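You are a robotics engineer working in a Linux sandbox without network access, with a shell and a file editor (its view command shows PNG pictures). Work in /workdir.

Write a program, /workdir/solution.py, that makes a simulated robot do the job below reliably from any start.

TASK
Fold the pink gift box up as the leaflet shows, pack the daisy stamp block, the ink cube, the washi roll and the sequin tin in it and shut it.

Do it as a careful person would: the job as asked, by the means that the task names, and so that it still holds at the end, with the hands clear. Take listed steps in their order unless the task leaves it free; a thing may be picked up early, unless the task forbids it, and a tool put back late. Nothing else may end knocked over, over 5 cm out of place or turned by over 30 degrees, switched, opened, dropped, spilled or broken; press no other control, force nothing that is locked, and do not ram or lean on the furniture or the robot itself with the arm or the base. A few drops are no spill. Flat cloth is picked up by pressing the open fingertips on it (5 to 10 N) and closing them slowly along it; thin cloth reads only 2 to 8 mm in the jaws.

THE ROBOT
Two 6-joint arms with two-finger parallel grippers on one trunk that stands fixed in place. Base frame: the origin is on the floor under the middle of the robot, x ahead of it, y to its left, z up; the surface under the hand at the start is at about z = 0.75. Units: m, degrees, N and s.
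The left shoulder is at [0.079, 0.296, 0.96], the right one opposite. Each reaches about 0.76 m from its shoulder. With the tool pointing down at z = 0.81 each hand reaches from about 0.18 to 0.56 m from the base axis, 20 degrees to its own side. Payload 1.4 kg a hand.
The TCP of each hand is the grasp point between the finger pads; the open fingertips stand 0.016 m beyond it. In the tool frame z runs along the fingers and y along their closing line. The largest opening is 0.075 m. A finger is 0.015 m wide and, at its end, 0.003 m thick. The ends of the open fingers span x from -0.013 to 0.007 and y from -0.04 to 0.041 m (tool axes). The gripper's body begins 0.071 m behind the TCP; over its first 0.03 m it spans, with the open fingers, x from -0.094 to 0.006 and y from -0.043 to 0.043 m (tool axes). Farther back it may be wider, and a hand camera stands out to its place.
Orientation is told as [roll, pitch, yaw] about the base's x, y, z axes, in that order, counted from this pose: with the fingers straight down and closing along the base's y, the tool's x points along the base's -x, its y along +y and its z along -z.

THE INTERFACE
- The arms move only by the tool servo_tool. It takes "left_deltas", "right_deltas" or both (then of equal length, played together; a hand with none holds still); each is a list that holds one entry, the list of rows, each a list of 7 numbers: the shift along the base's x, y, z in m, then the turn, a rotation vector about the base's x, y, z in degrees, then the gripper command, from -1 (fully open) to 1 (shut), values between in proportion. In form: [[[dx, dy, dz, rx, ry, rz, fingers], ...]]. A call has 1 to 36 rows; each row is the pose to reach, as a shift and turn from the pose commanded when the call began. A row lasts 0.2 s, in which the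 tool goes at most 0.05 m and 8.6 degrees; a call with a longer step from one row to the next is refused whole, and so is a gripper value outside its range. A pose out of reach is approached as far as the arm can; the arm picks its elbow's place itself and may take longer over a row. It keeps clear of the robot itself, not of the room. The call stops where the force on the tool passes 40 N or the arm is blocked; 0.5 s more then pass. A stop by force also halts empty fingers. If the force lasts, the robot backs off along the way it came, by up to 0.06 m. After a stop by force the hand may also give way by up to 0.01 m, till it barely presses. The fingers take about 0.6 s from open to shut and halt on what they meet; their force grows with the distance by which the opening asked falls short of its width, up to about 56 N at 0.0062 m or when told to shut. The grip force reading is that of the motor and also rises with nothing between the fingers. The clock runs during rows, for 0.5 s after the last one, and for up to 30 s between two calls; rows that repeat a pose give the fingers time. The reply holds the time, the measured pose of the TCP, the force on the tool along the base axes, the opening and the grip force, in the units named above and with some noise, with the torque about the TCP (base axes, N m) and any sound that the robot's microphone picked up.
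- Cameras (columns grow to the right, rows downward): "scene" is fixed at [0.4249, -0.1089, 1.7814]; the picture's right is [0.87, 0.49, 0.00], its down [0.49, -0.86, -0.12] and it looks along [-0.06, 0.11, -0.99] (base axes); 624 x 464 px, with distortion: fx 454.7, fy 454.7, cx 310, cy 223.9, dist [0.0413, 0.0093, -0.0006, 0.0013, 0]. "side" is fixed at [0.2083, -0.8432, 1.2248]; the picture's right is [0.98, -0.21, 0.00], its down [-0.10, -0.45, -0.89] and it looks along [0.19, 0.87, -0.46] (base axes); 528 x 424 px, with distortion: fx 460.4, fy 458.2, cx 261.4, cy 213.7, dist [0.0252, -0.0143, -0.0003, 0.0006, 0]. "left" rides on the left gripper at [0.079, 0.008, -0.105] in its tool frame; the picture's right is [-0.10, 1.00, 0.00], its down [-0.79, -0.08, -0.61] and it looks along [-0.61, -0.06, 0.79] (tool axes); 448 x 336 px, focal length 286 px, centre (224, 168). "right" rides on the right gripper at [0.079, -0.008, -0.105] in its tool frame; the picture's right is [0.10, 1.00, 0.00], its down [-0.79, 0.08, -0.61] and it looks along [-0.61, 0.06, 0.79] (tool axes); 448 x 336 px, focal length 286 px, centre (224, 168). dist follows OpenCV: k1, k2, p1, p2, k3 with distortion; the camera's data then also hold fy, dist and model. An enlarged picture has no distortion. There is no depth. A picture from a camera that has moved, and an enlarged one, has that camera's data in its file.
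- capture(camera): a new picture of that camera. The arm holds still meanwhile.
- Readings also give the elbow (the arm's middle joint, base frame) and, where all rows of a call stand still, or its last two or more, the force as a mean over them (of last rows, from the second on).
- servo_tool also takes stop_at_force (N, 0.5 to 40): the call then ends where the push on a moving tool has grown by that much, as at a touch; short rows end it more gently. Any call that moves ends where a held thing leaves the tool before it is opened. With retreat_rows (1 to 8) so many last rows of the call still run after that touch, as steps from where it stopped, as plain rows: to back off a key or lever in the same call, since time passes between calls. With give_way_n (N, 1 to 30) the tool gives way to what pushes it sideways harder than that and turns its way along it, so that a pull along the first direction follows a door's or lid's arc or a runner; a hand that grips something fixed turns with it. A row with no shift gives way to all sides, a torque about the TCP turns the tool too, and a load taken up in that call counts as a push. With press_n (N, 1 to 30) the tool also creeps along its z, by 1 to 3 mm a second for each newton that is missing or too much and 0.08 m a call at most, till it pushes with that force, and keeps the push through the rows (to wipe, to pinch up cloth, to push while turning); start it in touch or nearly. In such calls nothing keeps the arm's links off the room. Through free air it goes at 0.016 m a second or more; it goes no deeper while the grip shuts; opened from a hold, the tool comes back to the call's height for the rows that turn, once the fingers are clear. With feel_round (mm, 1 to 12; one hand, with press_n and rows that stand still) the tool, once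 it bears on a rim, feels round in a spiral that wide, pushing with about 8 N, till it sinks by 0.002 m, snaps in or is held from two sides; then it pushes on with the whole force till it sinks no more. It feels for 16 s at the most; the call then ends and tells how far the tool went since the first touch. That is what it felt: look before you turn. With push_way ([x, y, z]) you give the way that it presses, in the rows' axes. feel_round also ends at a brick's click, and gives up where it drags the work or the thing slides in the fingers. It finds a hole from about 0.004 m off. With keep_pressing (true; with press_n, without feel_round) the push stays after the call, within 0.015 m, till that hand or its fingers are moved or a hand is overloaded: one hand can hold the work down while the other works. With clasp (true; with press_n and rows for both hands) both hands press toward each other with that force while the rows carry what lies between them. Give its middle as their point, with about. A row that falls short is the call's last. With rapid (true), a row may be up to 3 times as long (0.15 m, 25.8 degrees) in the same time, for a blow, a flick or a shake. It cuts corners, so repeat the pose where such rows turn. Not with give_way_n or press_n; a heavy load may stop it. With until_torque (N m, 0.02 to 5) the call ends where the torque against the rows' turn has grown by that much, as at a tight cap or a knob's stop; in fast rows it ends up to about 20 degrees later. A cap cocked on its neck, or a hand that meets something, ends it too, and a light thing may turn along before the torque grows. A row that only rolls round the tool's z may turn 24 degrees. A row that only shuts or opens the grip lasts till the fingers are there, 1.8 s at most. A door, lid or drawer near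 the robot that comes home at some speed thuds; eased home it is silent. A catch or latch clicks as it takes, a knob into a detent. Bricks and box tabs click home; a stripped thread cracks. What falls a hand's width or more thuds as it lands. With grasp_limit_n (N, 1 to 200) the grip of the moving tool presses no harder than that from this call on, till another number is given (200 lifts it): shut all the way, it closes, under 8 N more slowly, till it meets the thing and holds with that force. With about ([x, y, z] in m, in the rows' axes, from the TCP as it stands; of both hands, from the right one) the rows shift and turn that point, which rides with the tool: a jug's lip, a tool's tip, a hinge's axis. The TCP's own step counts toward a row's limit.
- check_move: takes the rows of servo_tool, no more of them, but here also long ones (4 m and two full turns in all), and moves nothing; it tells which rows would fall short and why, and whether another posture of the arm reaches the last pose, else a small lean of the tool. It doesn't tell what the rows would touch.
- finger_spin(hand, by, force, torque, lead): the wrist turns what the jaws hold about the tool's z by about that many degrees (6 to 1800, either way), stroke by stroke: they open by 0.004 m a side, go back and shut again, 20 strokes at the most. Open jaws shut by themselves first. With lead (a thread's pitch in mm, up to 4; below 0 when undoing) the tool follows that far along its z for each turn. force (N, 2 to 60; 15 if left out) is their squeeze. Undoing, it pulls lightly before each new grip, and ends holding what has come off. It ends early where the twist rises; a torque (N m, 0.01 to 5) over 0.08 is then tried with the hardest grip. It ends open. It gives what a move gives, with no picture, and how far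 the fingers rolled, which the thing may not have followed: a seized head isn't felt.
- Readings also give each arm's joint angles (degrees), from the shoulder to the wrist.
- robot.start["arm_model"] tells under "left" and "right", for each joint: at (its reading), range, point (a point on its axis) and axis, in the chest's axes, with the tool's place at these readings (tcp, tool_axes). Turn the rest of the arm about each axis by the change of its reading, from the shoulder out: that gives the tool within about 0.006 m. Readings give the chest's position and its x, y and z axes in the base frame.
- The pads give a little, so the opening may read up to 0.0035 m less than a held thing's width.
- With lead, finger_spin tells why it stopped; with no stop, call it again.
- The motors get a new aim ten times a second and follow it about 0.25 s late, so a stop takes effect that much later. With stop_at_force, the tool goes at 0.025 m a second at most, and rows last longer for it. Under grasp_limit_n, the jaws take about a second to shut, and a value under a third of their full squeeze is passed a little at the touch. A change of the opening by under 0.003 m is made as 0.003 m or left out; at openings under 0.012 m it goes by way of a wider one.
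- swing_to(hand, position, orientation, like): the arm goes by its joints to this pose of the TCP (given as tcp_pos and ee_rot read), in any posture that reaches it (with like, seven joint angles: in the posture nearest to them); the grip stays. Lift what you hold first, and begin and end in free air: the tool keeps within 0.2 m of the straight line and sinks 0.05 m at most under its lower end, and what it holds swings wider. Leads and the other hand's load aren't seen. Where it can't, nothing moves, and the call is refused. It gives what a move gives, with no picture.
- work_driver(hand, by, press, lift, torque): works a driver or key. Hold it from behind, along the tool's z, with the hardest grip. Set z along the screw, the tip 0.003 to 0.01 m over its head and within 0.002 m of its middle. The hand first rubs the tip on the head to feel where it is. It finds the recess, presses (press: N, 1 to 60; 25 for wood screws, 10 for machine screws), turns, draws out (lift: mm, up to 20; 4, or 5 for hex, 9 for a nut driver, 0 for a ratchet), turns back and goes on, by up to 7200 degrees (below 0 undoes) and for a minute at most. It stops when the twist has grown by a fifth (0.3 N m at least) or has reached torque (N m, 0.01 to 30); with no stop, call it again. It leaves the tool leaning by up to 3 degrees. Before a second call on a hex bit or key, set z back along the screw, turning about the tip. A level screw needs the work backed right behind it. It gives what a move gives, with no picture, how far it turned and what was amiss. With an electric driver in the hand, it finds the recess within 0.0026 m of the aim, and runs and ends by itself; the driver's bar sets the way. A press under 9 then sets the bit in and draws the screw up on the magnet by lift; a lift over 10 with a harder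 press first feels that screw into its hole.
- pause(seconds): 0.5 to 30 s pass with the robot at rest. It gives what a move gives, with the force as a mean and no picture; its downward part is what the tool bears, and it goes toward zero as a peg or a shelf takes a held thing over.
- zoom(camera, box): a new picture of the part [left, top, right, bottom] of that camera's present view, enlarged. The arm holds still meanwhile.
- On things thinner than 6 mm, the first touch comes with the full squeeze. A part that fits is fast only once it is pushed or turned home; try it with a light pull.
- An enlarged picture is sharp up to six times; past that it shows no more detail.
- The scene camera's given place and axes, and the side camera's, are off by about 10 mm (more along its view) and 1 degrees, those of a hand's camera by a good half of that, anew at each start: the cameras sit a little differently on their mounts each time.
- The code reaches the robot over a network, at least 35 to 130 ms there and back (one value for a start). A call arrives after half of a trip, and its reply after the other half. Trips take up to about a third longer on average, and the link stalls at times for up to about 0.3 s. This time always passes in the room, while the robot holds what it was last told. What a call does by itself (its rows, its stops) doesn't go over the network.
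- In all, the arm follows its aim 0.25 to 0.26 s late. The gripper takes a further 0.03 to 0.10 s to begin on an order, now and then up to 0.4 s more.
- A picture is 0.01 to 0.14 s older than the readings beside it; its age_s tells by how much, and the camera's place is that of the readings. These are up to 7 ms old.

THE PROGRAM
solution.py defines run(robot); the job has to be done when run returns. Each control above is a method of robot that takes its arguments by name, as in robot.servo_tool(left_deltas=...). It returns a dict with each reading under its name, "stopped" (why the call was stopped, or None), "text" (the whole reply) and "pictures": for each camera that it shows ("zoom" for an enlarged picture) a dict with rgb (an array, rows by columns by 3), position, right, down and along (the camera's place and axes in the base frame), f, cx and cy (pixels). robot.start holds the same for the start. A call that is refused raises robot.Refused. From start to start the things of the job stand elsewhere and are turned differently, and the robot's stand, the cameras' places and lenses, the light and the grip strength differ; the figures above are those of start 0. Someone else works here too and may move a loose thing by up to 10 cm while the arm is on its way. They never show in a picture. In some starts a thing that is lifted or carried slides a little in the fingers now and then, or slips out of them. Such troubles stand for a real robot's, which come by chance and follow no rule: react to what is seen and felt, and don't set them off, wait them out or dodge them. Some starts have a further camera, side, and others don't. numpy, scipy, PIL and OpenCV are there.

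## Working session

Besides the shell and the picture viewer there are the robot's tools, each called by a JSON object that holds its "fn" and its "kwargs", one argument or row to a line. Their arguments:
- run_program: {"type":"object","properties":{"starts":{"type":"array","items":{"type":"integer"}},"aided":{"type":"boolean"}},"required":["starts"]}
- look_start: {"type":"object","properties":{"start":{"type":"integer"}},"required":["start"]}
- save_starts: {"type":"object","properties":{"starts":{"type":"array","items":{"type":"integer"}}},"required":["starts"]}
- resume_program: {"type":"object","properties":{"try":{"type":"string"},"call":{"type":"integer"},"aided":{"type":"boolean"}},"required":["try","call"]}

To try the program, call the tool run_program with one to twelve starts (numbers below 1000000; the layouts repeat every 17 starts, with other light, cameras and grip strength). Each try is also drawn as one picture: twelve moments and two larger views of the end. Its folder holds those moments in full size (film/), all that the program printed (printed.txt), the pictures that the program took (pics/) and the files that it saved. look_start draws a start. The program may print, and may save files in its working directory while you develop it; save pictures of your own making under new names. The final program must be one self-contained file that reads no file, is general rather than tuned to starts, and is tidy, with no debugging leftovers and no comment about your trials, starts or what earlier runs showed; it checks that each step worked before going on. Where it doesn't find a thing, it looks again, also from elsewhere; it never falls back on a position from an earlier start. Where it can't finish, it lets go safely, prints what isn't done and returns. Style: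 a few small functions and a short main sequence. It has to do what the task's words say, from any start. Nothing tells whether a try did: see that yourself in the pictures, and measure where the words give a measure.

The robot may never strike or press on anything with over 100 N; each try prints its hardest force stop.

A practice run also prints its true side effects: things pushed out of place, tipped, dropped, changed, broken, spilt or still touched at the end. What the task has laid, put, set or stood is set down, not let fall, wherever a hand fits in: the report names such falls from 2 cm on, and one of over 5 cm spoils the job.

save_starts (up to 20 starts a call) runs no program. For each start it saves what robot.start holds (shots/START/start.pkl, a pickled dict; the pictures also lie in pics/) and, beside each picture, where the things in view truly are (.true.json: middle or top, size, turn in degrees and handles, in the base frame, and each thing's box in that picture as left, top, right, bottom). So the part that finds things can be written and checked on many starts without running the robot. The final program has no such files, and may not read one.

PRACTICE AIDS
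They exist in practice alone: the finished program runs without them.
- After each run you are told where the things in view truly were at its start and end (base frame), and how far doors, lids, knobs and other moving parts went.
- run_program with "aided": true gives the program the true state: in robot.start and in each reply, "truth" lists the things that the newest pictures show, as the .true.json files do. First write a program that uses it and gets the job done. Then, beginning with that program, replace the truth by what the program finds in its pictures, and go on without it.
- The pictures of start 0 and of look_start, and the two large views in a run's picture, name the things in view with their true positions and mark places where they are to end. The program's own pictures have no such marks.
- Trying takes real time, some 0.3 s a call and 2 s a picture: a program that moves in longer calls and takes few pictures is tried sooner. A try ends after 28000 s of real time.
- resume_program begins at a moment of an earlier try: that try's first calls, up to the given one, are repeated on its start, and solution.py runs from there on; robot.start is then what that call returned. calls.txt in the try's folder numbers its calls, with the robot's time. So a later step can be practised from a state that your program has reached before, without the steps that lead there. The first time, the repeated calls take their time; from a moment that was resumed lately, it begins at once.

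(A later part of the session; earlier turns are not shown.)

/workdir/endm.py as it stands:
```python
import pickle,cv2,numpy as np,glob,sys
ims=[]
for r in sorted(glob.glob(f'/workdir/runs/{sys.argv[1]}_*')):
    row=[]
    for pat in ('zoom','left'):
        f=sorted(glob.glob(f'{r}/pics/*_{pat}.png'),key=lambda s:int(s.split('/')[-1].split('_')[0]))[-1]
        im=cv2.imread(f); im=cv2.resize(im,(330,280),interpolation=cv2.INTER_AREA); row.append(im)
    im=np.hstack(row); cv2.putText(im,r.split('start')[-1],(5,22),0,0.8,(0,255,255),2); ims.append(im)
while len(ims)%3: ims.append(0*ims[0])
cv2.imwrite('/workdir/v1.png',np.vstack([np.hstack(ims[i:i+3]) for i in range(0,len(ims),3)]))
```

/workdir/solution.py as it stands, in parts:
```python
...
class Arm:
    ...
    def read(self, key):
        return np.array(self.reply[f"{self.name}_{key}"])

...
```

```bash
cd /workdir && python3 - 143 < endm.py && cmp solution.py solution_final_v5.py && cmp solution.py runs/143_start209/solution.py && echo same && grep -n "#" solution.py | grep -v "# -----" | cut -c1-170 && python3 - <<'EOF'
import ast,re
s=open('/workdir/solution.py').read(); t=ast.parse(s)
names=[n.name for n in ast.walk(t) if isinstance(n,(ast.FunctionDef,ast.ClassDef))]
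print('unused', [n for n in names if len(re.findall(r'\b'+n+r'\b',s))<2])
print('longest', sorted(((n.end_lineno-n.lineno+1,n.name) for n in ast.walk(t) if isinstance(n,ast.FunctionDef)),reverse=True)[:5])
print([l for l in s.splitlines() if 'print(' in l or 'import ' in l])
EOF
```

```text
same
87:STIFFNESS = np.radians([80, 80, 80, 10, 10, 10]) * 1000  # N mm per degree
88:FRICTION = np.array([0.37, 0.31, 0.33, 0.8, 0.85, 0.9])  # degrees that a joint trails
91:FLEX = np.array([0.06, 0.05, 0.05, 0.9, 1, 0.9]) / 1000  # degrees per N mm that the readings miss
93:MOST_LEAD = 30  # degrees by which a push may turn the commanded pose
94:# Spread of what is calibrated: joint zeros, joint gains, arm base, camera mount.
98:TRUNK = 188  # the hand has to stay ahead of this x
125:        self.low[2] = 38  # a straighter elbow does not follow its commands
386:# In the box's frame x points to the side that is far from the robot, y to the front wall.
580:# How far the scene camera, then each view from a hand, may be shifted and turned.
582:# Creases that move together, and how they may stand.
678:        far_apart = name in STATES  # only then is missing card more than a view's own error
755:# Log ratios red/green and green/blue, counted from those of the table.
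759:# Width of each thing, and how far down from its top it keeps its colour.
762:BOARD, HEIGHT = 9, 19  # how high the board and the things are
820:UPRIGHT = 83  # the least angle of a side wall
821:HANDY = 390, -150, 0  # x, y and yaw of the box where both hands reach it and its lid well
974:HEELS = 0, 0, -2, 4, 2  # how far the fingertips are set on their heels, try by try
975:CLAMP = 16  # the squeeze that closes the fingers while they bear on the table
1156:        carry(bench, bench.right, bench.place)  # the pinch sets the wall upright again
1172:    high = np.clip(4 - arm.at()[2], -14, 14)  # a fingertip's corner bears when its middle is 4 mm up
1209:        inward = -3 if over < 190 else -6  # too hard a push wedges the front wall between the sides
1410:    if early > 1:  # the hand is lower than it reckons, so its slanting view has put the thing too far out
1520:    left.go(push=-20 * Z - 5 * Y)  # inward too, or the box tips over its front edge
unused []
longest [(28, 'shut_lid'), (27, 'raise_back'), (26, 'move_box'), (25, 'sweep_ear'), (25, 'calibrate')]
['import re', 'from contextlib import suppress', 'from itertools import cycle', 'import cv2', 'import numpy as np', 'from numpy.linalg import inv, norm', 'from scipy.optimize import least_squares', 'from scipy.spatial.distance import cdist', 'from scipy.spatial.transform import Rotation', '        print("The box is folded, packed and shut.")', '        print(f"Stopped: {trouble}. Not done: {\', \'.join(undone)}.")']
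```

View /workdir/v1.png

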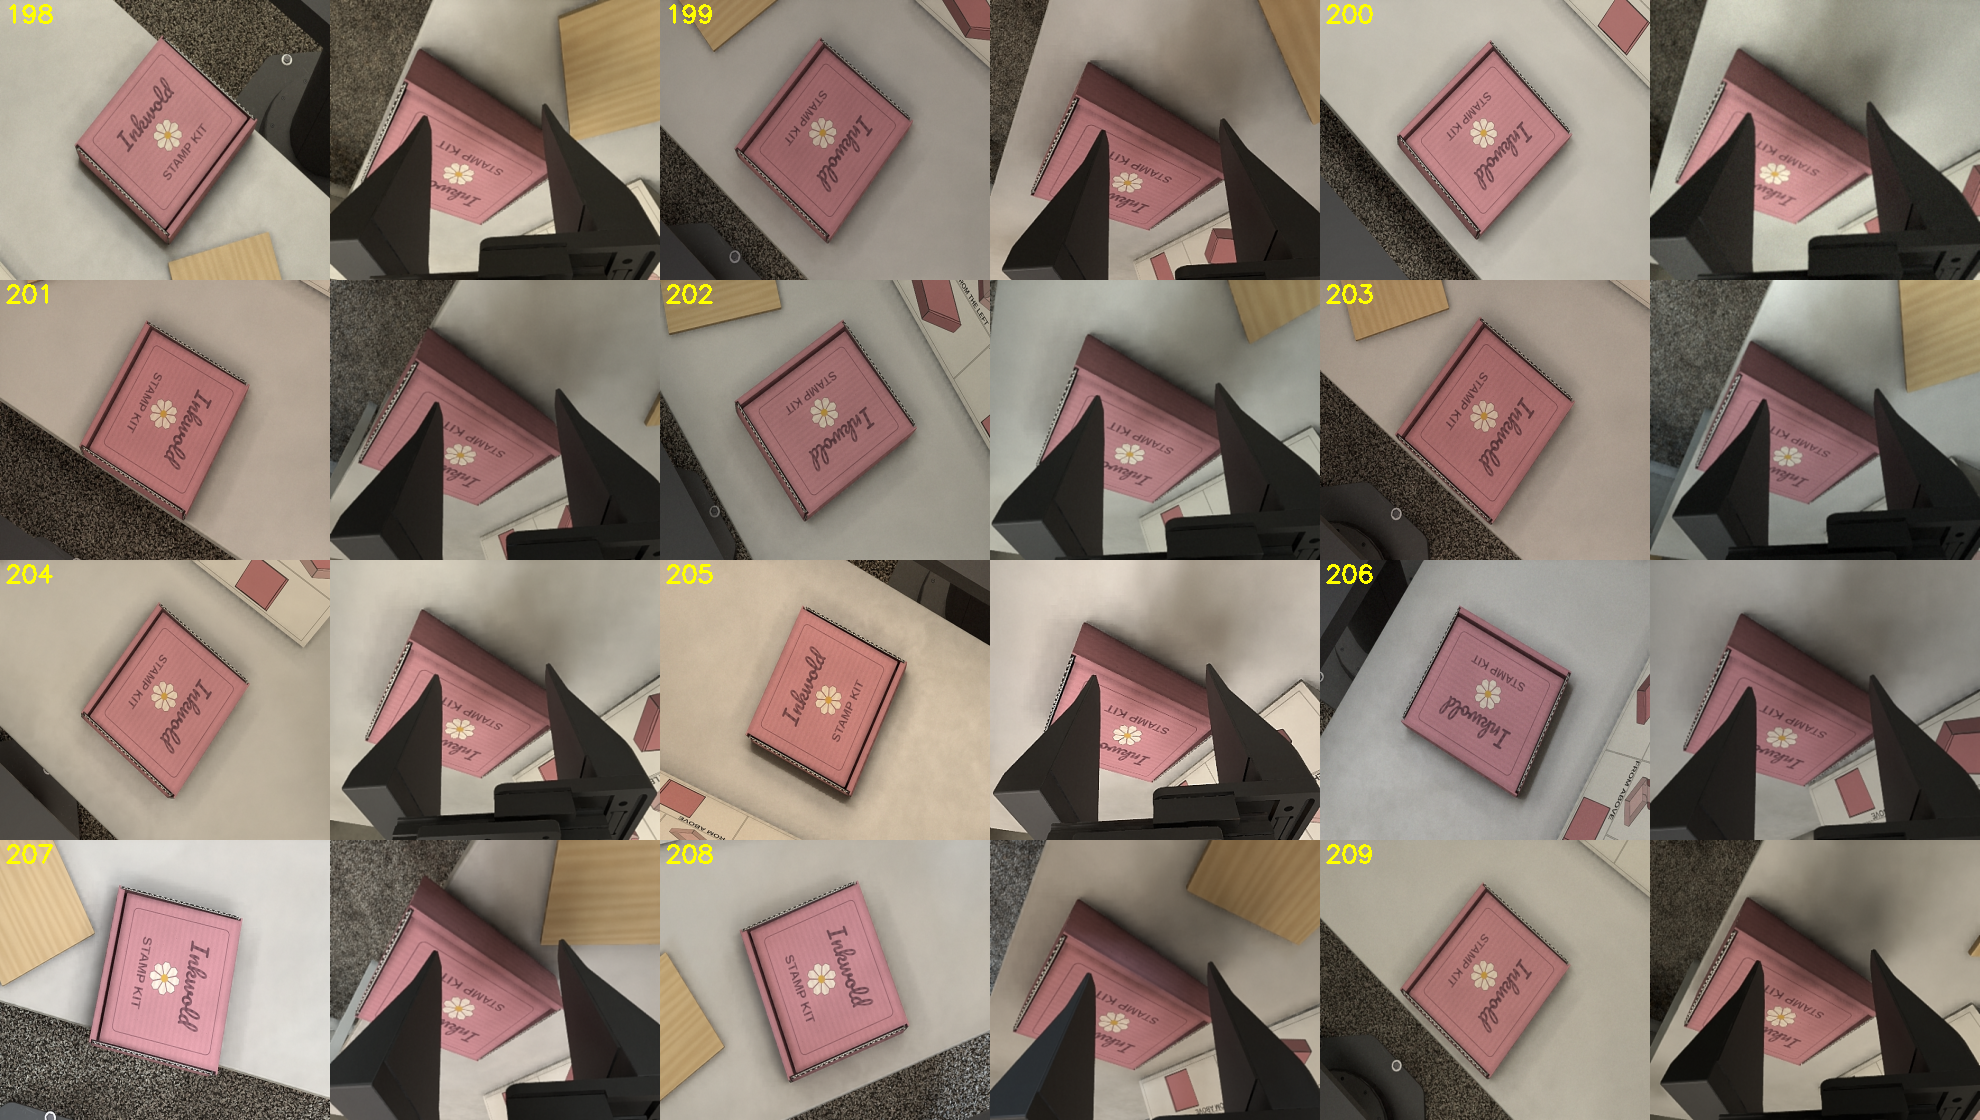

